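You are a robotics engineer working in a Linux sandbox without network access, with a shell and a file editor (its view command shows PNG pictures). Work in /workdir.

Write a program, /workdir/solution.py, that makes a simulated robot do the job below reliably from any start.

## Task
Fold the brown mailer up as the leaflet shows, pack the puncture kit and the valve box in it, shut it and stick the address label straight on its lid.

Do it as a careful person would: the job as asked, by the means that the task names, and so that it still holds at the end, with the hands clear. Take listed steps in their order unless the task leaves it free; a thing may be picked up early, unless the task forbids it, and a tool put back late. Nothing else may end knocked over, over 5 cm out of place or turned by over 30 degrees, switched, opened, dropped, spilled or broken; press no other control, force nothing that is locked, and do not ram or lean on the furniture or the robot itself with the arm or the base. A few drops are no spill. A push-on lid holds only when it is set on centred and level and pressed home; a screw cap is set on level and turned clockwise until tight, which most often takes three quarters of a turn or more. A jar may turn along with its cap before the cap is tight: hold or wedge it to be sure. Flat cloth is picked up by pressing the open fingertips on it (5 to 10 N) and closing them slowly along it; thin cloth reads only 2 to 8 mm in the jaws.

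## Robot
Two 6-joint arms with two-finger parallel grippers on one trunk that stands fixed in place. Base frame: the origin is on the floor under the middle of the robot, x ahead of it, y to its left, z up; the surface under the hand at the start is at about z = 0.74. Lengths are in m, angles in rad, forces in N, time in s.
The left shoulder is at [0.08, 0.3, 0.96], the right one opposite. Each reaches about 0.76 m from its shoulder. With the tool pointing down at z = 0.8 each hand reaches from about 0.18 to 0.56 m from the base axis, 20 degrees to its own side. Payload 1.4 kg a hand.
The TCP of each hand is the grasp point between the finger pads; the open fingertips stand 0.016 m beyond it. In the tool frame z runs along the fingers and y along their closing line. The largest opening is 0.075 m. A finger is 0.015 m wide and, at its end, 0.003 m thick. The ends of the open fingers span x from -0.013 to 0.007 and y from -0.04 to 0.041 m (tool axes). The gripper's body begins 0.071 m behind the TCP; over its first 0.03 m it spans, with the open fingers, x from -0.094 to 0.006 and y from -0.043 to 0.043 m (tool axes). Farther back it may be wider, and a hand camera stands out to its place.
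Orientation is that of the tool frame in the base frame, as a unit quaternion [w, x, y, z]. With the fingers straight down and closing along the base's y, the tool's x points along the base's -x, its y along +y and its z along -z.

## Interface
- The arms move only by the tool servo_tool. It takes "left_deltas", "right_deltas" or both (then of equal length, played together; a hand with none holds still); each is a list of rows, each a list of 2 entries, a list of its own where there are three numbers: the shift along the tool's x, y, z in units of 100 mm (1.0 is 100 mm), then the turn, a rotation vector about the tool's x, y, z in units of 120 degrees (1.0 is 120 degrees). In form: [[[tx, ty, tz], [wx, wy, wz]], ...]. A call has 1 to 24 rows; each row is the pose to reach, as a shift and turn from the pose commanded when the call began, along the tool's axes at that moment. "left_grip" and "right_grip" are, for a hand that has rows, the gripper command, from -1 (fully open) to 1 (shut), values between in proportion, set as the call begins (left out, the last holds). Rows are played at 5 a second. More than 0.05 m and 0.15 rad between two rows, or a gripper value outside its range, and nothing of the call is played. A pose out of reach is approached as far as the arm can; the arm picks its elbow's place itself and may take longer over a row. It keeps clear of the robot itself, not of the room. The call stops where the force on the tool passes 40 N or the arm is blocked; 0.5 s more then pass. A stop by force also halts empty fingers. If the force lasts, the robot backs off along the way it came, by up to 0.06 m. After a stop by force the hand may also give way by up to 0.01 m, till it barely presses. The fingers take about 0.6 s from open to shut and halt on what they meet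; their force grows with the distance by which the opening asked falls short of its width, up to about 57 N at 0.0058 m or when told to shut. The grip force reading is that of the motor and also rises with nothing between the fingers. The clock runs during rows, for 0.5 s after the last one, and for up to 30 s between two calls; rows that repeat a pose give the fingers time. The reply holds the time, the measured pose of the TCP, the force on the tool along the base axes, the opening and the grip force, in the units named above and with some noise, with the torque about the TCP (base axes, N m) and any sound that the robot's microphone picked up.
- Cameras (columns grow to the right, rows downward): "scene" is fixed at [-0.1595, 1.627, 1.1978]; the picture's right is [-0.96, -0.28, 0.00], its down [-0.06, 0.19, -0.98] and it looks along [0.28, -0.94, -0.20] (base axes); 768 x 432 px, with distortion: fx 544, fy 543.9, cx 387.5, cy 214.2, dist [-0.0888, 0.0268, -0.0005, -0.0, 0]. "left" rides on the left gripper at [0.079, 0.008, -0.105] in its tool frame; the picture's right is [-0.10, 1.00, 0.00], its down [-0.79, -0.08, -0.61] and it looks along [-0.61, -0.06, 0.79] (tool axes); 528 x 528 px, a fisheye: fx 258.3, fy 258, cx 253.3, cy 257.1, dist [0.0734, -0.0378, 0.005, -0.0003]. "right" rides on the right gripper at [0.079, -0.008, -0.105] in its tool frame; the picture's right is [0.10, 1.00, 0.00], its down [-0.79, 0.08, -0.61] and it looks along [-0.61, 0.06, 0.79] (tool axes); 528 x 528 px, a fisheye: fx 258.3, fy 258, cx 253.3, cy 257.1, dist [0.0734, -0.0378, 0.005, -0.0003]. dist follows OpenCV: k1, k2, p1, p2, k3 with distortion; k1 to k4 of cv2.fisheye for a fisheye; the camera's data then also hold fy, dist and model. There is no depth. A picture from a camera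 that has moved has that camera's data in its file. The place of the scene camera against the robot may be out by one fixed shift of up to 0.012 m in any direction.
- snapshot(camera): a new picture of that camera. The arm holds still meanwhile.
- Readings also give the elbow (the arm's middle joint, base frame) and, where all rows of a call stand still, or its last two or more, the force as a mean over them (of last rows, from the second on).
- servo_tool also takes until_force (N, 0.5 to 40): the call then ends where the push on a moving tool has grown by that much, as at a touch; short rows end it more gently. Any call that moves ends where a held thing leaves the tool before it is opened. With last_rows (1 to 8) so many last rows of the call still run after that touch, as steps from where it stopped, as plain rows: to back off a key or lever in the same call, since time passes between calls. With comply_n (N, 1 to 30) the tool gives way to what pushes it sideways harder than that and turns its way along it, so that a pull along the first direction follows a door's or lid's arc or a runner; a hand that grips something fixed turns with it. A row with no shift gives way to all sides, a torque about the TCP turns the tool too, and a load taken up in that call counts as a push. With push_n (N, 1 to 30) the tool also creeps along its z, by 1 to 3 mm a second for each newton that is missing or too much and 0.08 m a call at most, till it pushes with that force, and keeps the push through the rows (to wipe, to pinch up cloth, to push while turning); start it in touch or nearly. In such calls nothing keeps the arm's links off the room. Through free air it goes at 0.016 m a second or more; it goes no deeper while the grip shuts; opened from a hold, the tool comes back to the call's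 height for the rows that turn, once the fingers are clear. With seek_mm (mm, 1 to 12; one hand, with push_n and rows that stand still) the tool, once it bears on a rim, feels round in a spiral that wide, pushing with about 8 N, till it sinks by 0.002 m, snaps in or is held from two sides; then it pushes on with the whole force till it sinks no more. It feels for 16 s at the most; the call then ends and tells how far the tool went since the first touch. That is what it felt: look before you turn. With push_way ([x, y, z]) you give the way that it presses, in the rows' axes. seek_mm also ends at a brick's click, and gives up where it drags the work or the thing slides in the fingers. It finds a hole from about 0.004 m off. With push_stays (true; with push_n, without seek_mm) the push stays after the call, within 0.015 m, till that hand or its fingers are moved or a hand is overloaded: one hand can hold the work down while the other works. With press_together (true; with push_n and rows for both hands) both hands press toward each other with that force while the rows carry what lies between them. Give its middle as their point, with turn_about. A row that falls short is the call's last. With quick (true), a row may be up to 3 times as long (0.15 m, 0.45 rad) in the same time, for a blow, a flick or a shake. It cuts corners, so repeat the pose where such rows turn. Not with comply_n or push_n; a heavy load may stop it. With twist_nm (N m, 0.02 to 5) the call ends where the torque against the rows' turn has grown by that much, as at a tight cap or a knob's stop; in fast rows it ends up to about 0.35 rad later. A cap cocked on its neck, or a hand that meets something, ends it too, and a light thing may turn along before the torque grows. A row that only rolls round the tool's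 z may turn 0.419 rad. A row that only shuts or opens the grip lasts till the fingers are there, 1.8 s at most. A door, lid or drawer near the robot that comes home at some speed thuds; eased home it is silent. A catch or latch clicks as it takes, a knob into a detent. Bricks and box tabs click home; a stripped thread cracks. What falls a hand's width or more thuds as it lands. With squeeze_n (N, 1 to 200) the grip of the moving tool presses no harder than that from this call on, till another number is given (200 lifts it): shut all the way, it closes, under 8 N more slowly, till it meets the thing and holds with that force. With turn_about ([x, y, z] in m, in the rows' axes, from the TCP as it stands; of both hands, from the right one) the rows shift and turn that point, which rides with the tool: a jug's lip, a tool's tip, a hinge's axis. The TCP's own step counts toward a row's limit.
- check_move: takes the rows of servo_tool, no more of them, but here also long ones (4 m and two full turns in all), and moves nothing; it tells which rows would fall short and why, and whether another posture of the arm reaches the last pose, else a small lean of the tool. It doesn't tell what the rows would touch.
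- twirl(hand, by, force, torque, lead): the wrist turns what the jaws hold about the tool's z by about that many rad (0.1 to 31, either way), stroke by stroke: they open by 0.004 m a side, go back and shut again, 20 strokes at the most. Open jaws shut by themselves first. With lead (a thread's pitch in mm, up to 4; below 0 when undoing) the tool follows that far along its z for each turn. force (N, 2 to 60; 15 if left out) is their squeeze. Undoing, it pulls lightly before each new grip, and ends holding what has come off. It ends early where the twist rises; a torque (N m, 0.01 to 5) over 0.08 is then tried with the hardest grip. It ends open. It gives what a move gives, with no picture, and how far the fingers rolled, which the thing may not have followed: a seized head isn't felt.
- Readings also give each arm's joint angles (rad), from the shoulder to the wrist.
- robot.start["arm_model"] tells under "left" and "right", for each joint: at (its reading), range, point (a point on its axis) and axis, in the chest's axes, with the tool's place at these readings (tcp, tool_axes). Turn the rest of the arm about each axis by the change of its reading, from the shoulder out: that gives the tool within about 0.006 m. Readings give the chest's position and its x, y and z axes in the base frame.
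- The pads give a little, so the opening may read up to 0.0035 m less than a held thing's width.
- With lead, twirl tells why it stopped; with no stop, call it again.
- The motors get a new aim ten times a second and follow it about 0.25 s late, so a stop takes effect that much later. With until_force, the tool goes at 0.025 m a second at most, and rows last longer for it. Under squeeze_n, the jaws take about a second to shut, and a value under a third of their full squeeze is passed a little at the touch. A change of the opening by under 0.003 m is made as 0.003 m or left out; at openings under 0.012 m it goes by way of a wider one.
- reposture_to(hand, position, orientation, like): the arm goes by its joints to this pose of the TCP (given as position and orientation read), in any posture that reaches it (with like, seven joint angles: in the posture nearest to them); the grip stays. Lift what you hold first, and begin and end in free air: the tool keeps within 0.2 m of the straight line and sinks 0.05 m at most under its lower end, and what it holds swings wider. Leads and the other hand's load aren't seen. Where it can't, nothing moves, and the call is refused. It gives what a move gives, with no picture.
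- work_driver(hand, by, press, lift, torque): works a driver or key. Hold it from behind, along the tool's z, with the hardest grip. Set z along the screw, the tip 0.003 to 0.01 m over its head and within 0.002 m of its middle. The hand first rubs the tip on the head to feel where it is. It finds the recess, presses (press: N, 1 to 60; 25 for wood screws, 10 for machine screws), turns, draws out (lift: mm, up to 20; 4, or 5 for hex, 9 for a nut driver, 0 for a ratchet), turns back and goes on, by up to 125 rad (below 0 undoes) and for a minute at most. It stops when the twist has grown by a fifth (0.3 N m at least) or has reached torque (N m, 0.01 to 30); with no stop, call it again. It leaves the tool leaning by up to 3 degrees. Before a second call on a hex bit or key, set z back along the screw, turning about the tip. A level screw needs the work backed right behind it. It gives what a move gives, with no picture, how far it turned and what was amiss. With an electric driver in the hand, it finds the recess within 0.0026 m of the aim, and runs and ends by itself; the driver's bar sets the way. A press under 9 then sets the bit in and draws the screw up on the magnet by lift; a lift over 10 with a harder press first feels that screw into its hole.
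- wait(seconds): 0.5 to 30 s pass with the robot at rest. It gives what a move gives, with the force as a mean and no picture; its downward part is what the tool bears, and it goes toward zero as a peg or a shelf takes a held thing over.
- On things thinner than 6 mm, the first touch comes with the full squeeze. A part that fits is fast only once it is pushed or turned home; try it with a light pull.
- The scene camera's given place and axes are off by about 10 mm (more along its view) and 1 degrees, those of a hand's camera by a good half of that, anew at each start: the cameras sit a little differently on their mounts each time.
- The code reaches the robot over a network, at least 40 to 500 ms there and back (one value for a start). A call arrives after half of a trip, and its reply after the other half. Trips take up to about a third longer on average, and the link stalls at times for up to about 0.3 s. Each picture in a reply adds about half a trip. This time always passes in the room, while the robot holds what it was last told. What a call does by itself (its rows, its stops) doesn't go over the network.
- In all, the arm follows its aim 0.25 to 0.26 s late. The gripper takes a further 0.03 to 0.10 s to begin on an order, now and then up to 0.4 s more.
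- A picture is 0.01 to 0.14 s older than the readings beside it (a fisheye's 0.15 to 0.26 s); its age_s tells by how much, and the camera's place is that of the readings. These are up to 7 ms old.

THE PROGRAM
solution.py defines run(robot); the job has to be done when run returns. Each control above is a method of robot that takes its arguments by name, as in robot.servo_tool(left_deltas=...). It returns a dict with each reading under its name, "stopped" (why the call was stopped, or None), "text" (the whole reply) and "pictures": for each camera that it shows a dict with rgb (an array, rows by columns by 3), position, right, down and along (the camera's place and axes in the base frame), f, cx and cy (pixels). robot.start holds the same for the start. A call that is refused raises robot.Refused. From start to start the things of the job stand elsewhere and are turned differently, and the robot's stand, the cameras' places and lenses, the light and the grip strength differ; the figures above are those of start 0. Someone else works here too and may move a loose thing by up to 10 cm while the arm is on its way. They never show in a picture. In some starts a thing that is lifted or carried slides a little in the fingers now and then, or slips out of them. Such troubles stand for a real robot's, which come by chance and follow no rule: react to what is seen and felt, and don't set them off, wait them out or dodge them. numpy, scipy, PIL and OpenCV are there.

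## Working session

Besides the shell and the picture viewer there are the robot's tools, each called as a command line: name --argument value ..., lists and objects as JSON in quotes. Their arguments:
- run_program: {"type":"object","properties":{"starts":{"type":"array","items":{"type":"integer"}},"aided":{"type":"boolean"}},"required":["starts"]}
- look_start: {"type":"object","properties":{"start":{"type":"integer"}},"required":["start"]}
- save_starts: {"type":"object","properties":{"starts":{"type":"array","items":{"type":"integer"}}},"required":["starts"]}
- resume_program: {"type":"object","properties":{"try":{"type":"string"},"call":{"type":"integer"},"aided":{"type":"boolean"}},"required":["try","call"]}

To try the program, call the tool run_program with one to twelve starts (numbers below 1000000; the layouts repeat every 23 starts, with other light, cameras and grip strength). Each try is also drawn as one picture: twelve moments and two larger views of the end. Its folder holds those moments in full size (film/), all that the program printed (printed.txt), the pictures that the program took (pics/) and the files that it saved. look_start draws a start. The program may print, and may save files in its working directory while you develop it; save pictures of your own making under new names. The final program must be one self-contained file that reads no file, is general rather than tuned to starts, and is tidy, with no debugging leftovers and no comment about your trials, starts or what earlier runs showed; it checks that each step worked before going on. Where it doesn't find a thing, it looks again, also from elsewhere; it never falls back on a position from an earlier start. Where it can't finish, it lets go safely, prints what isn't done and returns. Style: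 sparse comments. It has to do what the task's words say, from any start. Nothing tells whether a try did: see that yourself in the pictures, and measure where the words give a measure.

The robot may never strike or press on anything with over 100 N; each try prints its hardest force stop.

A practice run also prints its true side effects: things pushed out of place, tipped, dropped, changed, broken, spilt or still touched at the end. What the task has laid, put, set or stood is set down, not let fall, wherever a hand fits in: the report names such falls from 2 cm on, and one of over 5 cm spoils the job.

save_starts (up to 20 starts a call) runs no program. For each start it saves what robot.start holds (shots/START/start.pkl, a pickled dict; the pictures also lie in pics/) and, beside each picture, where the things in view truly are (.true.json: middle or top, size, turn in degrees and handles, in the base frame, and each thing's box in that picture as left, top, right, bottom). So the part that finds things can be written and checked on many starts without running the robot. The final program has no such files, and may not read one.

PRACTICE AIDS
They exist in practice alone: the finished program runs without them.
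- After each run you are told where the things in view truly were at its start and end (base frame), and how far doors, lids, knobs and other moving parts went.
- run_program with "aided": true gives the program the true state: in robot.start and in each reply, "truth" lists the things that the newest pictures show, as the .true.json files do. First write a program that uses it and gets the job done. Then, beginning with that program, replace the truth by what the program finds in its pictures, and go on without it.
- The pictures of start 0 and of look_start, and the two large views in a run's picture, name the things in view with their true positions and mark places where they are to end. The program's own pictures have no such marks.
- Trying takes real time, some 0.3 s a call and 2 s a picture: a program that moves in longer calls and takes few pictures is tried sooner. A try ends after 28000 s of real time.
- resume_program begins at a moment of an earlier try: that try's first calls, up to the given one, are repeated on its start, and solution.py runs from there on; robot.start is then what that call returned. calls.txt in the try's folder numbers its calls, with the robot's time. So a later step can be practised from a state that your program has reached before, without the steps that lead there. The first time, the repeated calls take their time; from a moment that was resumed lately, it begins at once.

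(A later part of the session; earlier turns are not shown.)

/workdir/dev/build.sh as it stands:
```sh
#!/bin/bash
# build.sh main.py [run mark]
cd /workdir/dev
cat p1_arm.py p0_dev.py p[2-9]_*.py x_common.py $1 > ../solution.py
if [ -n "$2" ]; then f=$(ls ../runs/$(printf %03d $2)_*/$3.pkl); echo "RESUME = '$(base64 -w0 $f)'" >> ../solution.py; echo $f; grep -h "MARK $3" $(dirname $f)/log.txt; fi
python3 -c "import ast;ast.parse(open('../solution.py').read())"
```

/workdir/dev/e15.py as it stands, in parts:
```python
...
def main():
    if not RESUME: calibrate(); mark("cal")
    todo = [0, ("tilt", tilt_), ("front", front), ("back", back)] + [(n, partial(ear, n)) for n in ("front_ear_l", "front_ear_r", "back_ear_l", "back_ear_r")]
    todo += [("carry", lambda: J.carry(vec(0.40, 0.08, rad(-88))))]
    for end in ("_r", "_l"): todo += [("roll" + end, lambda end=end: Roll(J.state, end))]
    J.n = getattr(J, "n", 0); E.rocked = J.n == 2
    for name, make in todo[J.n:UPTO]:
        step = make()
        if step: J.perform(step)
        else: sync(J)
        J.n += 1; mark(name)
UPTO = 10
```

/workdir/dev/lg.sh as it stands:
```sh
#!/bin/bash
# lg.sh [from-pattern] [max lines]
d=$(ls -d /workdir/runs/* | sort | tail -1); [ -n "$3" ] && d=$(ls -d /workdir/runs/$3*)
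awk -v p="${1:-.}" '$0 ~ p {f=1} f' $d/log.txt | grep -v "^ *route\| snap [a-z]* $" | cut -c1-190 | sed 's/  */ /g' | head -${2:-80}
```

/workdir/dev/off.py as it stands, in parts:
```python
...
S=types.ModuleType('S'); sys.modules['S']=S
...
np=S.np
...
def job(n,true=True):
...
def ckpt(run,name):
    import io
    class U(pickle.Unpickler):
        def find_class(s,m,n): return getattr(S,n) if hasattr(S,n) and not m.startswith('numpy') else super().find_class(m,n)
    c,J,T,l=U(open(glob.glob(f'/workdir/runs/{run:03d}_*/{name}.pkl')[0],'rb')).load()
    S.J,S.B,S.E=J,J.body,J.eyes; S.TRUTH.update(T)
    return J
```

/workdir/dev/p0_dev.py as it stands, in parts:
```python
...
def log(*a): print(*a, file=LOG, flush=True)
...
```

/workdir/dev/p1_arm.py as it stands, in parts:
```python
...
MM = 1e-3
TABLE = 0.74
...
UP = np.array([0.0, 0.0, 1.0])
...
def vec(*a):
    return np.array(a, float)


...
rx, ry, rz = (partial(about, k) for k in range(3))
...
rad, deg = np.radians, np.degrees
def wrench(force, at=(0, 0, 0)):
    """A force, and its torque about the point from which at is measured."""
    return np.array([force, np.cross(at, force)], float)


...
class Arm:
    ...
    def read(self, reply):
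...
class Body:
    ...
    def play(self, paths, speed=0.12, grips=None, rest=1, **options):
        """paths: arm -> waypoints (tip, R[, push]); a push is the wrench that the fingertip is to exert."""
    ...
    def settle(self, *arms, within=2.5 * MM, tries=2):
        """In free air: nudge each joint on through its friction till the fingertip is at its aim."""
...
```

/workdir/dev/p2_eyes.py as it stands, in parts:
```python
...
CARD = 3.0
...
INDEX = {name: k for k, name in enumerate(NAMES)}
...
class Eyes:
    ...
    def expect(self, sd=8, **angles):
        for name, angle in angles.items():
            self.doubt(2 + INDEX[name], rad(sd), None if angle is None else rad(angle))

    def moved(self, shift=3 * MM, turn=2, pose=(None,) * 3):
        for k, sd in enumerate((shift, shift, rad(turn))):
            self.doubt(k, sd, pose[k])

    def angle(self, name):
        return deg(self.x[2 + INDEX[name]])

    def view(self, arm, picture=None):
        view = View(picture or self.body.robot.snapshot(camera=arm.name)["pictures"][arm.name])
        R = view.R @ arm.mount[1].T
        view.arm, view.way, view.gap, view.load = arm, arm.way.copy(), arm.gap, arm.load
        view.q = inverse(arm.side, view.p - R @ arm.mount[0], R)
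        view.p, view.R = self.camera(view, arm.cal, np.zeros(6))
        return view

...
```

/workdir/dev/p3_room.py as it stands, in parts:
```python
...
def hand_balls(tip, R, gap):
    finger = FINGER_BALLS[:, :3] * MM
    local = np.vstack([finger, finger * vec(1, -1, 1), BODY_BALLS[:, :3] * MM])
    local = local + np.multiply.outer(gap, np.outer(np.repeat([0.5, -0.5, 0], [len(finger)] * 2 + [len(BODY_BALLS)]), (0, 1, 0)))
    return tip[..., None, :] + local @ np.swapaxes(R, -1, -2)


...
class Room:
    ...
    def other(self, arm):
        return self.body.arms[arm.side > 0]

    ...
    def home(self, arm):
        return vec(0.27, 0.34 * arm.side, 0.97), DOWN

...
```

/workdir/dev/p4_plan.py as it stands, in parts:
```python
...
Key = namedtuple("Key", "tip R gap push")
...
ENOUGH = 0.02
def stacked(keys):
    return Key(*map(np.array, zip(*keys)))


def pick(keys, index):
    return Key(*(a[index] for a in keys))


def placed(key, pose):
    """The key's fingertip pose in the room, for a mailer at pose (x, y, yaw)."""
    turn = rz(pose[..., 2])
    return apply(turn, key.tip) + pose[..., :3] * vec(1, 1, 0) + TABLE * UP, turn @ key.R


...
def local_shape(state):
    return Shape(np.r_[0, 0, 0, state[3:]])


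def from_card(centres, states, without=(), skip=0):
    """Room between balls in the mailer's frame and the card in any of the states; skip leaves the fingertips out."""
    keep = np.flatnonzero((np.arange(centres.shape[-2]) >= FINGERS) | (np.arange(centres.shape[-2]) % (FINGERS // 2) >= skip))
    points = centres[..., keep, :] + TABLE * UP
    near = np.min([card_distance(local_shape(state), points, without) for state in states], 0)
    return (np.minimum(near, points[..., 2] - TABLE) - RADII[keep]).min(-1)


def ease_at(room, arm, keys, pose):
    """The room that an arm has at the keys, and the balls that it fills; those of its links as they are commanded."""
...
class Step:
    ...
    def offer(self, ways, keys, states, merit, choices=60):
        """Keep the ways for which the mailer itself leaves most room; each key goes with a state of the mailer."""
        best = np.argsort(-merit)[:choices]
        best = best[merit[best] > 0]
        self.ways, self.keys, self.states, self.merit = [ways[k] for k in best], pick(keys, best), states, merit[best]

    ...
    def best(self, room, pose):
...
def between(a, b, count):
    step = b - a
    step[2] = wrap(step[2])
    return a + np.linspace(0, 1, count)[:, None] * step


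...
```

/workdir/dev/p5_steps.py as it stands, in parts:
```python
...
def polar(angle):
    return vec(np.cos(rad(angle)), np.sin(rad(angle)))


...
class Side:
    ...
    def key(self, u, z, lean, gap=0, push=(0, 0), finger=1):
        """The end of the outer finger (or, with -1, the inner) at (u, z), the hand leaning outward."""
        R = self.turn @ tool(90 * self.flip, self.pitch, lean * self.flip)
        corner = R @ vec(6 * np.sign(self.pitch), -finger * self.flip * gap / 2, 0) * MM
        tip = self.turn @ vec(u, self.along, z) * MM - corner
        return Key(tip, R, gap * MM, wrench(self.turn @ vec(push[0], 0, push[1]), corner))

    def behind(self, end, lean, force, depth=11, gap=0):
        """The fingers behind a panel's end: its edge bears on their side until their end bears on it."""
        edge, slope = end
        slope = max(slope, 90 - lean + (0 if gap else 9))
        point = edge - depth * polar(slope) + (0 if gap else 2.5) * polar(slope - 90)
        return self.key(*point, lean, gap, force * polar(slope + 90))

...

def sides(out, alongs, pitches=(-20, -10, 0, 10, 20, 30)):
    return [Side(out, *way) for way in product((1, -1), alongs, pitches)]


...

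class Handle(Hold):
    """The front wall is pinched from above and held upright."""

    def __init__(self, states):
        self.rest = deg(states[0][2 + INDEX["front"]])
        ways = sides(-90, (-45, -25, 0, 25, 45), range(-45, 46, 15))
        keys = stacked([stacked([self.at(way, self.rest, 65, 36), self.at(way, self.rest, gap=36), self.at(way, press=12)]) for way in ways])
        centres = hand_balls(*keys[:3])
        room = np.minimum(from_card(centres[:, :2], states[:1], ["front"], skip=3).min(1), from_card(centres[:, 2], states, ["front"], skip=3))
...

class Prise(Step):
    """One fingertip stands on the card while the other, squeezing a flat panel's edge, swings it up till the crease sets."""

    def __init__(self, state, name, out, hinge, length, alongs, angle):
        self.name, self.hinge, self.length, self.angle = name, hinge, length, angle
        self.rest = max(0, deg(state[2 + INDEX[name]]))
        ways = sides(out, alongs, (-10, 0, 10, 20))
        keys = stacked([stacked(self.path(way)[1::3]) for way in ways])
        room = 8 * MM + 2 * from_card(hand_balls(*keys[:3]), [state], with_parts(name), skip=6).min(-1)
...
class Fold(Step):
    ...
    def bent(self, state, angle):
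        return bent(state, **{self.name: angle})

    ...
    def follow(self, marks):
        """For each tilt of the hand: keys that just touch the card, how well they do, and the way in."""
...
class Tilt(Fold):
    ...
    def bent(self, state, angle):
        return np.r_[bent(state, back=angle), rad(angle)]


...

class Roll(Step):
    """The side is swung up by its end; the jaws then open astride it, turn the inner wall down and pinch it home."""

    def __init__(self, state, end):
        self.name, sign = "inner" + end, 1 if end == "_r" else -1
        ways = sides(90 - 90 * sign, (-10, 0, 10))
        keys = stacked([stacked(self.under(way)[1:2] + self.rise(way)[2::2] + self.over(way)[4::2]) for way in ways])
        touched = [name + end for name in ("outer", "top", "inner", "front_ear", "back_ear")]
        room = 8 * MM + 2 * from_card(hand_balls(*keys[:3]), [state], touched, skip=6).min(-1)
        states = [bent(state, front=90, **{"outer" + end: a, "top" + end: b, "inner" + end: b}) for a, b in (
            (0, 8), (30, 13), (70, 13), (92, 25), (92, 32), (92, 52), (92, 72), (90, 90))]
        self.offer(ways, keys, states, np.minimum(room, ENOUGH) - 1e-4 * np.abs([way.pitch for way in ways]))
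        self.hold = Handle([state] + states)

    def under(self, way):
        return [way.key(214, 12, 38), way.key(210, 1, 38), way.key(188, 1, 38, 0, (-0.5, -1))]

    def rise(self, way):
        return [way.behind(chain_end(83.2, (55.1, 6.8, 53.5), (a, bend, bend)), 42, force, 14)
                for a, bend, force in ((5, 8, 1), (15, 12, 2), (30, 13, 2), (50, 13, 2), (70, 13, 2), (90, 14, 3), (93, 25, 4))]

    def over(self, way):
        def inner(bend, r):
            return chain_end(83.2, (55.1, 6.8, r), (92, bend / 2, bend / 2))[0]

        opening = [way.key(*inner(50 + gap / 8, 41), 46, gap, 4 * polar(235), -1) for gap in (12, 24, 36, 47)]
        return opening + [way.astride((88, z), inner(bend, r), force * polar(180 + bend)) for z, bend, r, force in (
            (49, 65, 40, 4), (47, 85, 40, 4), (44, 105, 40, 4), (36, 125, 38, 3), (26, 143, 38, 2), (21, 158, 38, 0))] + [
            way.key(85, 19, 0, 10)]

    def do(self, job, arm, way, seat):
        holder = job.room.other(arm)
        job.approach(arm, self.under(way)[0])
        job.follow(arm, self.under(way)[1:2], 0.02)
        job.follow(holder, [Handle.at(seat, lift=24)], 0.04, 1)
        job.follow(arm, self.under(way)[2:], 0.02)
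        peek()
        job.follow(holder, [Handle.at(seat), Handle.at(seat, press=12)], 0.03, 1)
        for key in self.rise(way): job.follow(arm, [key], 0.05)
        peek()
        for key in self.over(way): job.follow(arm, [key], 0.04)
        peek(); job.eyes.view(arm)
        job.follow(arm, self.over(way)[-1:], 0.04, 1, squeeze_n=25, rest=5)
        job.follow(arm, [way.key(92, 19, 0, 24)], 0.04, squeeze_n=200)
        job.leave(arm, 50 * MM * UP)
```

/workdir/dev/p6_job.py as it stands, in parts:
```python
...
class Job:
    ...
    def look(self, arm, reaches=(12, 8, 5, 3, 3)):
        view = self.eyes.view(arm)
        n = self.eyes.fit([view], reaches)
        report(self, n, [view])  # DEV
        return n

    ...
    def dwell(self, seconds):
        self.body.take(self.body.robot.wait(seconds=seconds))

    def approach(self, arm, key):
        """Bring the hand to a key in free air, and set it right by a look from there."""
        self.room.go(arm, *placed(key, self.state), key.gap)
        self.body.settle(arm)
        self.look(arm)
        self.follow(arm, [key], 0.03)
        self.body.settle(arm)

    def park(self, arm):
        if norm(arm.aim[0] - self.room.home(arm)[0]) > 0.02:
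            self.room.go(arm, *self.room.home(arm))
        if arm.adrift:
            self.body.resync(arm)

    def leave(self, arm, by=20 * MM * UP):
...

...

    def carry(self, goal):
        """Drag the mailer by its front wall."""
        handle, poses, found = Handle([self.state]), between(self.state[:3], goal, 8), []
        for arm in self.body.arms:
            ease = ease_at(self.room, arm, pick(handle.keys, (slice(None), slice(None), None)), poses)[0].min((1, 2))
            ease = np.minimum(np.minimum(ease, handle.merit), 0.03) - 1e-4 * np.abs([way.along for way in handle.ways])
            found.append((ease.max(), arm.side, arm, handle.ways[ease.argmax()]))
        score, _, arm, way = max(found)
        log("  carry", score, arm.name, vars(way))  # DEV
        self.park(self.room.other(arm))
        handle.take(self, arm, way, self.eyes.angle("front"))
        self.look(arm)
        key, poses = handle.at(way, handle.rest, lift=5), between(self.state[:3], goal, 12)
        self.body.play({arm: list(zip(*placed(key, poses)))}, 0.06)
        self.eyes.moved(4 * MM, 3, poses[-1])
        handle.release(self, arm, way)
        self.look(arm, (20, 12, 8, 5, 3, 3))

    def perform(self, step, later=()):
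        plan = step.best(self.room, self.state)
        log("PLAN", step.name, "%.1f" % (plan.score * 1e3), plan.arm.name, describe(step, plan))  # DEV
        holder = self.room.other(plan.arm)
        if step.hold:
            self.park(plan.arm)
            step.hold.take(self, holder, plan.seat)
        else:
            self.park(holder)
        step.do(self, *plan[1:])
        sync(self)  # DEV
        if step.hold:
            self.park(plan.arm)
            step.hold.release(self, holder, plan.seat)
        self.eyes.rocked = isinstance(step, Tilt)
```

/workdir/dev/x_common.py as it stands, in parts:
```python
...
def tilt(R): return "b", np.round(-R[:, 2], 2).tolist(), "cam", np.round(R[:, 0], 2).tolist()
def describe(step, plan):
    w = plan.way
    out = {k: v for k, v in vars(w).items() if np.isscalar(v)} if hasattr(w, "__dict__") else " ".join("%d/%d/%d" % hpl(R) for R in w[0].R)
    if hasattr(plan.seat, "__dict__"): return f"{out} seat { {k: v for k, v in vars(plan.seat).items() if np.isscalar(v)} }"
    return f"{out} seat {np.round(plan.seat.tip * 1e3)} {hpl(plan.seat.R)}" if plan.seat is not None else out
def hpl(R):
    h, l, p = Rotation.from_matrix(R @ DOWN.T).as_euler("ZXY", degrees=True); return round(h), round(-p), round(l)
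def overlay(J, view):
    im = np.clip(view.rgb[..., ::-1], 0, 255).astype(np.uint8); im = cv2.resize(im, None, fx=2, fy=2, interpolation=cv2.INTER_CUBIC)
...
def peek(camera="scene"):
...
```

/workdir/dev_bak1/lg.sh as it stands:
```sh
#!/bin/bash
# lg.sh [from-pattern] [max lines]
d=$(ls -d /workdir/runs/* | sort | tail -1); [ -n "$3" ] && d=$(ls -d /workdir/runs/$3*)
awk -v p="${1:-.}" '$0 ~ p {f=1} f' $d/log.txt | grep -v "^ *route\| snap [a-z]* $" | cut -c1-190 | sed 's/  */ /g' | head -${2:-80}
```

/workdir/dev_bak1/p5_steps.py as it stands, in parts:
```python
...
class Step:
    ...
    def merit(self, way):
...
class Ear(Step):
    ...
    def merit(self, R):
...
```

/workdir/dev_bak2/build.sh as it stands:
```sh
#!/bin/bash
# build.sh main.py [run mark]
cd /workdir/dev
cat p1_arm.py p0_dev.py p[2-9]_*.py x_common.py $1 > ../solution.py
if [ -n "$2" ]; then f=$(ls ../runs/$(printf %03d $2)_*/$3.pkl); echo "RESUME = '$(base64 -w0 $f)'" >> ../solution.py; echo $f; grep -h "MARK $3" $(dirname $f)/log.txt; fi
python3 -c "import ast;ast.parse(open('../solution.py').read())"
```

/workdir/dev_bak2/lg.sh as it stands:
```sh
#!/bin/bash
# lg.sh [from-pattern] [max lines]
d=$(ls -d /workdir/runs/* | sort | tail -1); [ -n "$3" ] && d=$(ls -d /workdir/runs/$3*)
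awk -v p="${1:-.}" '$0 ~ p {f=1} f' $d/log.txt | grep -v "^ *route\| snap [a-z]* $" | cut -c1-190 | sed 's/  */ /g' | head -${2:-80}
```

View /workdir/tmp/a.png

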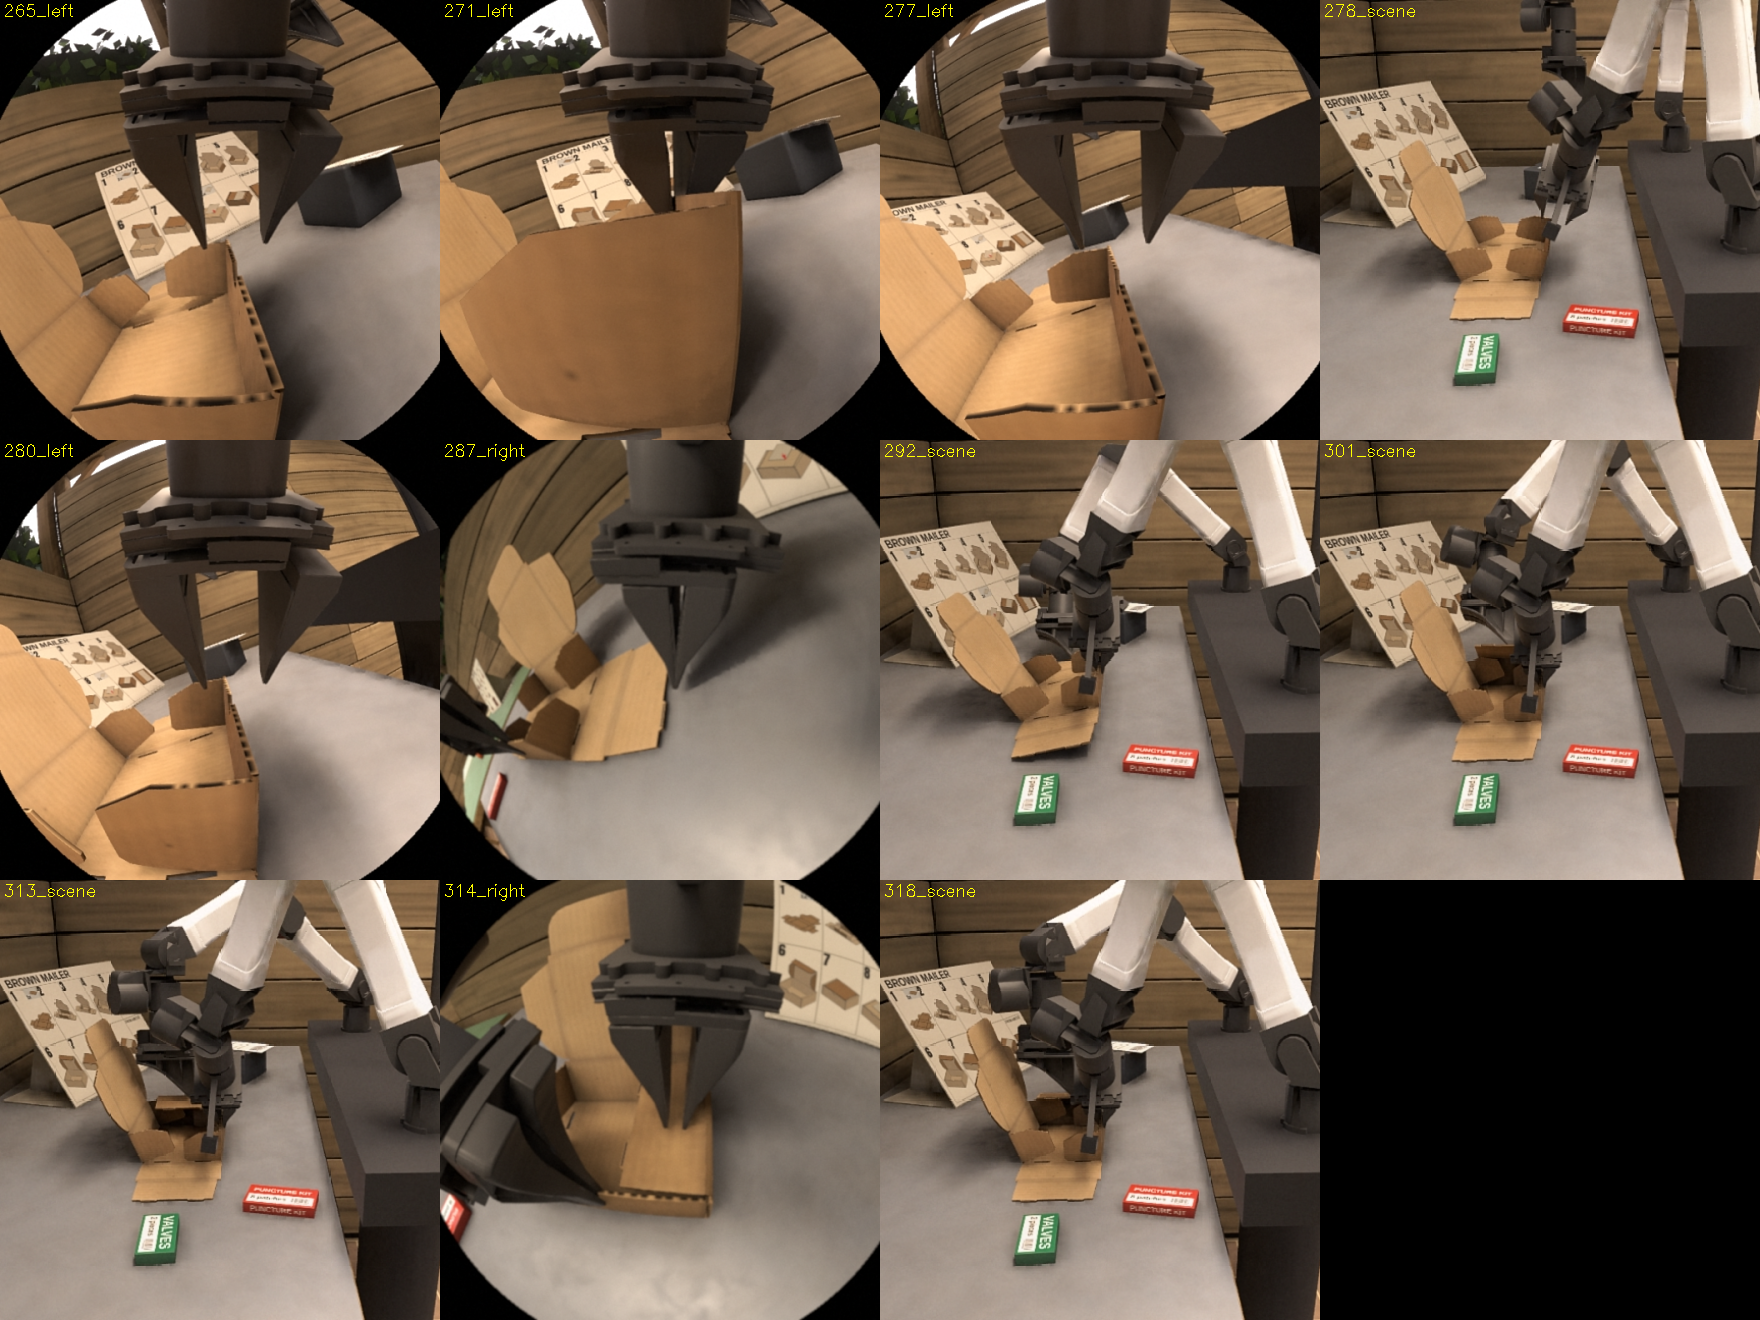

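```bash
cd /workdir/dev && python3 - <<'EOF'
p=open('p5_steps.py').read()
a=p.index("    def behind(self"); b=p.index("def sides(")
p=p[:a].rstrip()+"\n\n\n"+p[b:]
a=p.index("class Roll(Step)")
p=p[:a]+'''class Roll(Step):
    """The side is swung up by its end; with the jaws astride it, the inner wall is turned down and pinched home."""
    # Outer, top and inner crease angles; the hand's lean; the jaws' gap; the force.
    RISE = ((5, 6, 5, 42, 0, 1), (14, 16, 10, 42, 0, 2), (30, 23, 11, 42, 10, 2), (50, 21, 9, 42, 30, 2), (70, 18, 7, 42, 50, 2),
            (90, 18, 7, 42, 66, 3), (92, 36, 13, 38, 68, 4))
    OVER = ((91, 50, 25, 24, 66, 4), (91, 60, 40, 14, 58, 4), (90, 70, 55, 7, 47, 4), (90, 78, 70, 2, 34, 3), (90, 84, 82, 0, 20, 1),
            (90, 90, 90, 0, 10, 0))

    def __init__(self, state, end):
        self.name, parts = "inner" + end, [name + end for name in ("outer", "top", "inner")]
        ways = sides(0 if end == "_r" else 180, (-10, 0, 10))
        marks = ((0, 0, 0, 0, 0, 0),) + (self.RISE + self.OVER)[2::2]
        keys = stacked([stacked(self.under(way)[1:2] + [self.at(way, *mark) for mark in marks[1:]]) for way in ways])
        room = 8 * MM + 2 * from_card(hand_balls(*keys[:3]), [state], parts + ["front_ear" + end, "back_ear" + end], skip=6).min(-1)
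        states = [bent(state, front=90, **dict(zip(parts, mark))) for mark in marks]
        self.offer(ways, keys, states, np.minimum(room, ENOUGH) - 1e-4 * np.abs([way.pitch for way in ways]))
        self.hold = Handle([state] + states)

    def under(self, way):
        return [way.key(214, 12, 38), way.key(210, 1, 38), way.key(188, 1, 38, 0, (-2, -1))]

    def at(self, way, outer, top, inner, lean, gap, force):
        """The inner finger behind the side's end: the edge bears on the finger till the fingertip bears on the card."""
        slopes = np.cumsum((outer, top, inner))
        edge = vec(83.2, CARD / 2) + polar(slopes) @ (55.1, 6.8, 53.5) + CARD / 2 * polar(slopes[-1] - 90)
        slope = max(slopes[-1], 99 - lean)
        point = edge - 14 * polar(slope) + np.interp(slope, (100, 230), (2.5, 0)) * polar(slope - 90)
        return way.key(*point, lean, gap, force * polar(slope + 90), -1)

    def do(self, job, arm, way, seat):
        holder = job.room.other(arm)
        job.approach(arm, self.under(way)[0])
        job.follow(arm, self.under(way)[1:2], 0.02)
        job.follow(holder, [Handle.at(seat, lift=24)], 0.04, 1)
        job.follow(arm, self.under(way)[2:], 0.02)
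        job.follow(holder, [Handle.at(seat), Handle.at(seat, press=12)], 0.03, 1)
        for mark in self.RISE + self.OVER:
            job.follow(arm, [self.at(way, *mark)], 0.05)
        peek(); job.eyes.view(arm)
        job.follow(arm, [self.at(way, *self.OVER[-1])], 0.04, 1, squeeze_n=25, rest=5)
        job.follow(arm, [way.key(80, 19, 0, 24, finger=0)], 0.04, squeeze_n=200)
        job.leave(arm, 50 * MM * UP)
'''
open('p5_steps.py','w').write(p)
EOF
./build.sh e15.py 43 carry && cat > ../tmp/t1.py <<'EOF'
exec(open('/workdir/dev/off.py').read())
J=ckpt(43,'carry')
def show(n,st):
    t=time.time(); p=st.best(J.room,J.state); print(n,len(st.ways),round(p.score*1e3,1),p.arm and (p.arm.name,S.describe(st,p)),round(time.time()-t,1), st.merit.max()*1e3 if len(st.ways) else 0); return st,p
for e in ("_l","_r"): st,p=show('roll'+e,S.Roll(J.state,e))
for m in st.RISE+st.OVER:
    k=st.at(p.way,*m); print(m,(k.tip-k.R[:,1]*k.gap/2)*1e3,(k.tip+k.R[:,1]*k.gap/2)*1e3)
EOF
python3 ../tmp/t1.py
```

```text
../runs/043_start13/carry.pkl
MARK carry 230
roll_l 21 20.4 ('left', "{'flip': -1, 'along': 10, 'pitch': 30} seat {'flip': -1, 'along': 25, 'pitch': 45}") 0.0 20.0
roll_r 21 23.4 ('right', "{'flip': 1, 'along': -10, 'pitch': 10} seat {'flip': 1, 'along': 0, 'pitch': 45}") 0.0 20.0
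(5, 6, 5, 42, 0, 1) [191.8  -4.1   8.6] [191.8  -4.1   8.6]
(14, 16, 10, 42, 0, 2) [179.7  -4.1  39.1] [179.7  -4.1  39.1]
(30, 23, 11, 42, 10, 2) [164.   -4.1  62.3] [156.6  -4.1  69. ]
(50, 21, 9, 42, 30, 2) [154.6  -4.1  69. ] [132.3  -4.1  89.1]
(70, 18, 7, 42, 50, 2) [140.7  -4.1  67.1] [103.5  -4.1 100.5]
(90, 18, 7, 42, 66, 3) [117.5  -4.1  57. ] [ 68.5  -4.1 101.2]
(92, 36, 13, 38, 68, 4) [102.6  -4.1  48.2] [49.1 -4.1 90.1]
(91, 50, 25, 24, 66, 4) [100.   -4.1  47.2] [39.7 -4.1 74. ]
(91, 60, 40, 14, 58, 4) [93.6 -4.1 41.5] [37.3 -4.1 55.6]
(90, 70, 55, 7, 47, 4) [90.2 -4.1 33. ] [43.6 -4.1 38.8]
(90, 78, 70, 2, 34, 3) [88.4 -4.1 25.2] [54.4 -4.1 26.4]
(90, 84, 82, 0, 20, 1) [85.4 -4.1 20.4] [65.4 -4.1 20.4]
(90, 90, 90, 0, 10, 0) [84.9 -4.1 18.1] [74.9 -4.1 18.1]
```

resume_program --try "runs/043_start13" --call 230 --aided true

```text
start 13: the program ran to its end; ended at 549 s after 36 calls; force stops 0; side effects: none; picture: runs/044_start13/film.png
truly, at the start (base frame, m): brown mailer middle [0.39, -0.017, 0.741], turned -42.0 degrees; puncture kit middle [0.247, 0.293, 0.748], turned 168.0 degrees; brown mailer inside top [0.393, -0.014, 0.743], turned -42.0 degrees; valve box middle [0.396, 0.38, 0.748], turned 95.0 degrees; address label middle [0.316, -0.325, 0.815], turned -114.0 degrees; brown mailer front wall middle [0.331, -0.083, 0.741], turned to 0.0 degrees (shut 90.0, open 0.0); brown mailer right front ear middle [0.412, -0.154, 0.741], turned to -0.0 degrees (shut 90.0, open 0.0); brown mailer left front ear middle [0.252, -0.012, 0.741], turned to -0.0 degrees (shut 90.0, open 0.0); brown mailer left back ear middle [0.368, 0.12, 0.741], turned to 0.0 degrees (shut 90.0, open 0.0); brown mailer left lid wing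 middle [0.44, 0.177, 0.741], turned to 0.0 degrees (shut 90.0, open 0.0); brown mailer left inner wall middle [0.261, 0.097, 0.741], turned to 0.0 degrees (shut 90.0, open 0.0); brown mailer right outer wall middle [0.473, -0.091, 0.741], turned to 0.0 degrees (shut 90.0, open 0.0); brown mailer left wall top middle [0.284, 0.077, 0.741], turned to 0.0 degrees (shut 90.0, open 0.0); brown mailer left outer wall middle [0.307, 0.057, 0.741], turned to 0.0 degrees (shut 90.0, open 0.0); brown mailer right wall top middle [0.496, -0.111, 0.741], turned to 0.0 degrees (shut 90.0, open 0.0); label feeder middle [0.34, -0.335, 0.777], turned -114.0 degrees
truly, at the end (base frame, m): brown mailer middle [0.401, 0.08, 0.741], turned -87.0 degrees; puncture kit middle [0.247, 0.293, 0.748], turned 168.0 degrees; brown mailer inside top [0.405, 0.081, 0.743], turned -87.0 degrees; valve box middle [0.396, 0.38, 0.748], turned 95.0 degrees; address label middle [0.316, -0.325, 0.815], turned -114.0 degrees; brown mailer front wall middle [0.337, 0.077, 0.769], turned to 85.0 degrees (shut 90.0, open 0.0); brown mailer left front ear middle [0.361, 0.157, 0.77], turned to 93.7 degrees (shut 90.0, open 0.0); brown mailer right front ear middle [0.368, 0.002, 0.77], turned to 96.3 degrees (shut 90.0, open 0.0); brown mailer right inner wall middle [0.406, -0.021, 0.811], turned to 62.7 degrees (shut 90.0, open 0.0); brown mailer right outer wall middle [0.406, -0.02, 0.763], turned to 51.9 degrees (shut 90.0, open 0.0); brown mailer left back ear middle [0.441, 0.162, 0.775], turned to 91.0 degrees (shut 90.0, open 0.0); brown mailer right wall top middle [0.407, -0.038, 0.788], turned to 18.6 degrees (shut 90.0, open 0.0); brown mailer back wall middle [0.471, 0.084, 0.768],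 turned to 72.3 degrees (shut 90.0, open 0.0); brown mailer right back ear middle [0.449, 0.002, 0.775], turned to 87.7 degrees (shut 90.0, open 0.0); brown mailer left outer wall middle [0.396, 0.191, 0.742], turned to 0.0 degrees (shut 90.0, open 0.0); brown mailer lid middle [0.498, 0.085, 0.851], turned to -0.1 degrees (shut 90.0, open 0.0)
truly, parts that move: brown mailer front wall turns from 90 (shut) to 0 (open) degrees: 0 at the start, 0 to 90.6 on the way, 85 at the end; brown mailer right front ear turns from 90 (shut) to 0 (open) degrees: -0 at the start, -0 to 98 on the way, 96.3 at the end; brown mailer left front ear turns from 90 (shut) to 0 (open) degrees: -0 at the start, -0 to 93.7 on the way, 93.7 at the end; brown mailer left back ear turns from 90 (shut) to 0 (open) degrees: 0 at the start, 0 to 91.1 on the way, 91 at the end; brown mailer left lid wing turns from 90 (shut) to 0 (open) degrees: 0 at the start, -0.3 to 0 on the way, -0.3 at the end; brown mailer left inner wall turns from 90 (shut) to 0 (open) degrees: 0 at the start, 0 to 0 on the way, -0 at the end; brown mailer right outer wall turns from 90 (shut) to 0 (open) degrees: 0 at the start, 0 to 90.7 on the way, 51.9 at the end; brown mailer left wall top turns from 90 (shut) to 0 (open) degrees: 0 at the start, 0 to 0 on the way, 0 at the end
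mark roll_r 266
```

```bash
cd /workdir/dev && ./lg.sh "^24[3-9]" 60 | cut -c1-200; python3 show.py - 2 - 3 500
```

```text
243 l [ 8.3 -62.5 34.9] e [ 4. -1. 2.2] F [-1. -1. 14.] g 2.6/20 w[ 0.4 -1.5 -0.7] mailer=(403, 80, 742, -88, 0) front=90 inner_r=2 top_r=2 outer_r=4
244 r [191.3 -5.4 6.3] e [-0.5 -1.3 -2.3] F [-0. 0. 1.] g 0.0/41 outer_r=5
245 r [181.2 -6. 38.4] e [ 1.6 -1.9 -0.8] F [ 4. -1. -1.] g 0.0/42 inner_r=10 top_r=11 outer_r=14
246 r [158.2 -4.2 67.3] e [-2.1 -0.1 1.7] F [ 2. -0. -1.] g 10.0/0 inner_r=9 top_r=10 outer_r=38
247 r [142.1 -3.8 78.3] e [-1.4 0.3 -0.7] F [ 2. 0. -1.] g 30.0/0 inner_r=7 top_r=8 outer_r=56
248 r [119.6 -5. 82.6] e [-2.5 -0.9 -1.2] F [ 1. -1. 0.] g 50.0/0 outer_r=75
249 r [90.9 -6.6 79.2] e [-2. -2.5 0.1] F [ 2. -2. 1.] g 65.9/0 inner_r=10 top_r=12 outer_r=91
250 r [72.3 -4.8 69.6] e [-3.6 -0.7 0.4] F [ 2. -2. 3.] g 68.8/0 top_r=37 inner_r=14 back_ear_r=97
251 r [66.7 -4.2 61.8] e [-3.2 -0.1 1.2] F [ 2. -3. 3.] g 65.9/0 mailer=(403, 80, 741, -88, 0) top_r=41 inner_r=34 back_ear_r=98
252 r [64.3 -3.9 54.4] e [-1.2 0.1 5.8] F [ 3. -2. 6.] g 57.7/0 top_r=29 inner_r=68 back_ear_r=95
253 r [60.8 -3.3 53. ] e [-6.1 0.8 17.1] F [ 2. -3. 8.] g 46.6/0 w[-0.3 2.3 0.1] top_r=21 inner_r=83 back_ear_r=93
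254 r [61.3 -3.4 51.8] e [-10. 0.7 26.1] F [ 2. -3. 10.] g 35.9/12 w[-0.8 4.2 0.1] top_r=12 inner_r=98 back_ear_r=92 back=69
255 r [66.4 -3.7 54.2] e [-9. 0.4 33.8] F [ 5. -4. 11.] g 27.0/40 w[-0.7 4. -0.3] top_r=6 inner_r=105 front_ear_r=98 back_ear_r=91
256 r [69.8 -4.3 57.8] e [-10.1 -0.2 39.6] F [ 2. -1. 14.] g 18.9/54 w[-0.5 3.9 -0.3] top_r=3 inner_r=109 outer_r=90 front_ear_r=96 back_ear_r=90 back=70
259 r [70.6 -4.1 57.8] e [-9.3 -0. 39.7] F [ 2. -2. 14.] g 17.4/20 w[-0.5 3.9 -0.1] top_r=8 inner_r=108 outer_r=91 back_ear_r=91 back=72
260 r [70.6 -2.9 55.9] e [-9.4 1.2 35.8] F [ 1. -4. 9.] g 24.4/0 w[-0.1 3.6 0.1] top_r=19 inner_r=98 outer_r=90
261 r [80.6 -3.2 68.5] e [ 0.6 0.9 -1.5] F [ 1. -0. -1.] g 24.1/0 mailer=(403, 80, 742, -88, 0) front=91 inner_r=78 top_r=24 outer_r=73 back_ear_r=88
 SYNC {'front': 90, 'back': 72, 'front_ear_r': 96, 'back_ear_r': 88, 'outer_r': 73, 'top_r': 24, 'inner_r': 78, 'front_ear_l': 94, 'back_ear_l': 91}
263 r [ 413. -147.4 229.6] e [-1.1 0.8 -0.4] F [ 1. 1. -1.] g 24.4/0 outer_r=52 inner_r=63 top_r=19
264 l [ 5.2 -60. 32.3] e [ 1. 1.4 -0.4] F [ 0. 3. -2.] g 3.0/21 mailer=(401, 80, 742, -87, 0) front=90
265 l [ 5. -59.6 33.1] e [0.8 1.7 0.4] F [ 0. 1. -2.] g 40.0/0 mailer=(401, 80, 741, -87, 0) front=85
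266 l [ 4.4 -60.4 74.1] e [ 0.1 0.7 -1.7] F [-0. 0. -1.] g 40.0/0 
MARK roll_r 266
/workdir/runs/044_start13 4
```

View /workdir/tmp/a.png

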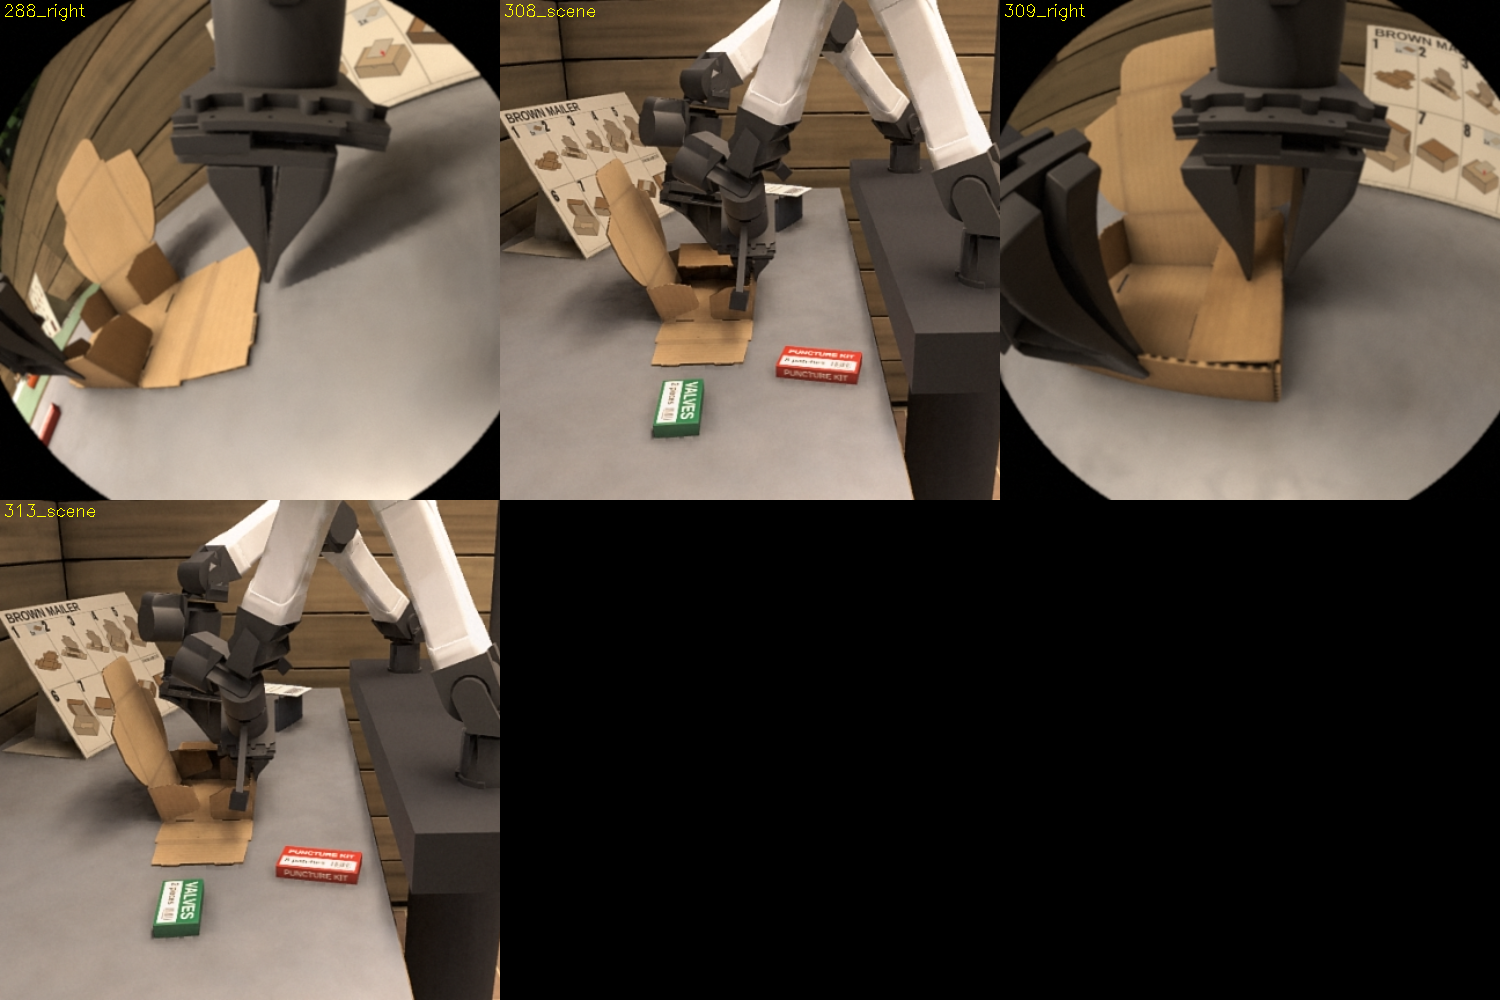

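```bash
cd /workdir/dev && python3 - <<'EOF'
p=open('p5_steps.py').read()
a=p.index("class Handle(Hold)"); b=p.index("class Prise(Step)")
p=p[:a]+'''class Pinch(Hold):
    """A standing panel is pinched from above, and the wall that it belongs to is stood upright."""

    def __init__(self, states, name, points, force=0):
        self.name, self.wall, self.force = name, name.split("_")[0], force
        ways, state = list(product(points, (1, -1), range(-45, 46, 15))), states[0]
        upright = bent(state, **{self.wall: 90})
        keys = stacked([stacked([self.at(way, state, 40, 36), self.at(way, state, 0, 36), self.at(way, upright, press=force)]) for way in ways])
        centres = hand_balls(*keys[:3])
        room = np.minimum(from_card(centres[:, :2], [state], [name], skip=3).min(1), from_card(centres[:, 2], states[1:] + [upright], [name], skip=3))
        self.offer(ways, keys, [state, state, upright], 2 * room - 1e-4 * np.abs([way[2] for way in ways]), len(ways))

    def at(self, way, state, off=0, gap=CARD, press=0, lift=0):
        (x, y), flip, pitch = way
        shape, along = local_shape(state), rz(rad(pitch)) @ vec(0, -np.sign(y), 0)
        R = shape.R[INDEX[self.name]] @ np.array([np.cross(flip * UP, along), flip * UP, along]).T
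        return Key(shape.at(self.name, x, y + off * np.sign(y)) + (lift * MM - TABLE) * UP, R, gap * MM, wrench(-press * UP))

    def grip(self, job, arm, way):
        job.approach(arm, self.at(way, job.state, 40, 36))
        job.follow(arm, [self.at(way, job.state, 0, 36)], 0.04)
        job.body.settle(arm)
        job.follow(arm, [self.at(way, job.state)], 0.04, 1, squeeze_n=22, rest=8)
        job.eyes.moved(3 * MM, 3)

    def take(self, job, arm, way, upright=89):
        self.grip(job, arm, way)
        angles = np.linspace(job.eyes.angle(self.wall), upright, 3)
        job.follow(arm, [self.at(way, bent(job.state, **{self.wall: angle}), press=3) for angle in angles], 0.03, 1)
        job.eyes.expect(3, **{self.wall: upright})

    def release(self, job, arm, way):
        job.follow(arm, [self.at(way, job.state)], 0.03, 1)
        job.follow(arm, [self.at(way, job.state, 0, 40)], 0.03, squeeze_n=200, rest=4)
        job.follow(arm, [self.at(way, job.state, 45, 40)], 0.05)
        job.eyes.expect(**{self.wall: None})
        job.eyes.moved(2 * MM, 1)

    def do(self, job, arm, way, seat):
        self.take(job, arm, way, 93)
        job.dwell(10)
        self.release(job, arm, way)


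def handle(states, force=0):
    return Pinch(states, "front", [(x, -88) for x in (-45, -25, 0, 25, 45)], force)


'''+p[b:]
p=p.replace("self.hold = Handle([state] + states)","self.hold = handle([state] + states, 12)")
p=p.replace("[Handle.at(seat, lift=24)]","[self.hold.at(seat, job.state, lift=24)]")
p=p.replace("[Handle.at(seat), Handle.at(seat, press=12)]","[self.hold.at(seat, job.state, press=press) for press in (0, 12)]")
open('p5_steps.py','w').write(p)
p=open('p6_job.py').read()
a=p.index("    def carry(self"); b=p.index("    def perform(self")
p=p[:a]+'''    def carry(self, goal):
        """Drag the mailer by its front wall."""
        hold, poses, found = handle([self.state]), between(self.state[:3], goal, 8), []
        for arm in self.body.arms:
            ease = ease_at(self.room, arm, pick(hold.keys, (slice(None), slice(None), None)), poses)[0].min((1, 2))
            ease = np.minimum(np.minimum(ease, hold.merit), 0.03) - 1e-4 * np.abs([way[0][0] for way in hold.ways])
            found.append((ease.max(), arm.side, arm, hold.ways[ease.argmax()]))
        score, _, arm, way = max(found)
        log("  carry", score, arm.name, way)  # DEV
        self.park(self.room.other(arm))
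        hold.grip(self, arm, way)
        key, poses = hold.at(way, self.state, lift=5), between(self.state[:3], goal, 12)
        self.body.play({arm: list(zip(*placed(key, poses)))}, 0.06)
        self.eyes.moved(4 * MM, 3, poses[-1])
        hold.release(self, arm, way)
        self.look(arm, (20, 12, 8, 5, 3, 3))

'''+p[b:]
open('p6_job.py','w').write(p)
p=open('x_common.py').read()
a=p.index("def describe"); b=p.index("def hpl")
p=p[:a]+'''def describe(step, plan):
    def d(w):
        if w is None: return ""
        if isinstance(w, Key): return f"{np.round(w.tip * 1e3)} {hpl(w.R)}"
        if hasattr(w, "__dict__"): return str([v for k, v in vars(w).items() if np.isscalar(v)])
        return " ".join("%d/%d/%d" % hpl(R) for R in w[0].R) if isinstance(w[0], Key) else str(w)
    return d(plan.way) + " seat " + d(plan.seat)
'''+p[b:]
open('x_common.py','w').write(p)
p=open('e15.py').read()
p=p.replace('''    for end in ("_r", "_l"): todo''','''    todo += [("stand", lambda: Pinch([J.state], "back_ear_r", [(110, 82), (118, 82)]))]
    for end in ("_r", "_l"): todo''').replace("UPTO = 10","UPTO = 11")
open('e15.py','w').write(p)
EOF
./build.sh e15.py 43 carry && cat > ../tmp/t1.py <<'EOF'
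exec(open('/workdir/dev/off.py').read())
J=ckpt(43,'carry')
def show(n,st):
    t=time.time(); p=st.best(J.room,J.state); print(n,len(st.ways),round(p.score*1e3,1),p.arm and (p.arm.name,S.describe(st,p)),round(time.time()-t,1), st.merit.max()*1e3 if len(st.ways) else 0); return st,p
show('stand',S.Pinch([J.state], "back_ear_r", [(110, 82), (118, 82)]))
show('stand',S.Pinch([J.state], "back_ear_l", [(-110, 82), (-118, 82)]))
J.eyes.expect(back=82)
for e in ("_l","_r"): st,p=show('roll'+e,S.Roll(J.state,e))
EOF
python3 ../tmp/t1.py
```

```text
../runs/043_start13/carry.pkl
MARK carry 230
stand 2 17.8 ('left', '((110, 82), 1, -45) seat ') 0.0 13.916133152793018
stand 2 17.4 ('left', '((-110, 82), -1, 45) seat ') 0.0 13.556160507449365
roll_l 11 20.4 ('left', '[-1, 10, 30] seat ((0, -88), -1, 45)') 0.0 18.000000000000004
roll_r 11 23.1 ('right', '[1, -10, 20] seat ((0, -88), 1, -45)') 0.0 18.000000000000004
```

resume_program --try "runs/043_start13" --call 230 --aided true

```text
start 13: the program ran to its end; ended at 581 s after 48 calls; force stops 0; side effects: none; picture: runs/045_start13/film.png
truly, at the start (base frame, m): brown mailer middle [0.39, -0.017, 0.741], turned -42.0 degrees; puncture kit middle [0.247, 0.293, 0.748], turned 168.0 degrees; brown mailer inside top [0.393, -0.014, 0.743], turned -42.0 degrees; valve box middle [0.396, 0.38, 0.748], turned 95.0 degrees; address label middle [0.316, -0.325, 0.815], turned -114.0 degrees; brown mailer front wall middle [0.331, -0.083, 0.741], turned to 0.0 degrees (shut 90.0, open 0.0); brown mailer right front ear middle [0.412, -0.154, 0.741], turned to -0.0 degrees (shut 90.0, open 0.0); brown mailer left front ear middle [0.252, -0.012, 0.741], turned to -0.0 degrees (shut 90.0, open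 0.0); brown mailer left back ear middle [0.368, 0.12, 0.741], turned to 0.0 degrees (shut 90.0, open 0.0); brown mailer left lid wing middle [0.44, 0.177, 0.741], turned to 0.0 degrees (shut 90.0, open 0.0); brown mailer left inner wall middle [0.261, 0.097, 0.741], turned to 0.0 degrees (shut 90.0, open 0.0); brown mailer right outer wall middle [0.473, -0.091, 0.741], turned to 0.0 degrees (shut 90.0, open 0.0); brown mailer left wall top middle [0.284, 0.077, 0.741], turned to 0.0 degrees (shut 90.0, open 0.0); brown mailer left outer wall middle [0.307, 0.057, 0.741], turned to 0.0 degrees (shut 90.0, open 0.0); brown mailer right wall top middle [0.496, -0.111, 0.741], turned to 0.0 degrees (shut 90.0, open 0.0); label feeder middle [0.34, -0.335, 0.777], turned -114.0 degrees
truly, at the end (base frame, m): brown mailer middle [0.403, 0.08, 0.741], turned -87.0 degrees; puncture kit middle [0.247, 0.293, 0.748], turned 168.0 degrees; brown mailer inside top [0.407, 0.081, 0.743], turned -87.0 degrees; valve box middle [0.396, 0.38, 0.748], turned 95.0 degrees; address label middle [0.316, -0.325, 0.815], turned -114.0 degrees; brown mailer front wall middle [0.339, 0.077, 0.769], turned to 85.0 degrees (shut 90.0, open 0.0); brown mailer left front ear middle [0.362, 0.156, 0.77], turned to 93.7 degrees (shut 90.0, open 0.0); brown mailer right front ear middle [0.371, -0.002, 0.77], turned to 90.0 degrees (shut 90.0, open 0.0); brown mailer right inner wall middle [0.408, -0.016, 0.806], turned to 66.0 degrees (shut 90.0, open 0.0); brown mailer left back ear middle [0.438, 0.162, 0.772], turned to 91.0 degrees (shut 90.0, open 0.0); brown mailer right outer wall middle [0.409, -0.02, 0.763], turned to 51.1 degrees (shut 90.0, open 0.0); brown mailer back wall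 middle [0.469, 0.084, 0.769], turned to 79.6 degrees (shut 90.0, open 0.0); brown mailer left outer wall middle [0.397, 0.191, 0.742], turned to 0.1 degrees (shut 90.0, open 0.0); brown mailer right back ear middle [0.447, 0.002, 0.772], turned to 88.1 degrees (shut 90.0, open 0.0); brown mailer right wall top middle [0.41, -0.038, 0.788], turned to 30.1 degrees (shut 90.0, open 0.0); brown mailer lid middle [0.485, 0.085, 0.855], turned to -0.1 degrees (shut 90.0, open 0.0)
truly, parts that move: brown mailer front wall turns from 90 (shut) to 0 (open) degrees: 0 at the start, 0 to 89.1 on the way, 85 at the end; brown mailer right front ear turns from 90 (shut) to 0 (open) degrees: -0 at the start, -0 to 96.4 on the way, 90 at the end; brown mailer left front ear turns from 90 (shut) to 0 (open) degrees: -0 at the start, -0 to 93.7 on the way, 93.7 at the end; brown mailer left back ear turns from 90 (shut) to 0 (open) degrees: 0 at the start, 0 to 91 on the way, 91 at the end; brown mailer left lid wing turns from 90 (shut) to 0 (open) degrees: 0 at the start, 0 to 0 on the way, 0 at the end; brown mailer left inner wall turns from 90 (shut) to 0 (open) degrees: 0 at the start, 0 to 0 on the way, 0 at the end; brown mailer right outer wall turns from 90 (shut) to 0 (open) degrees: 0 at the start, 0 to 90.7 on the way, 51.1 at the end; brown mailer left wall top turns from 90 (shut) to 0 (open) degrees: 0 at the start, 0 to 0 on the way, 0 at the end
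mark stand 241
mark roll_r 278
```

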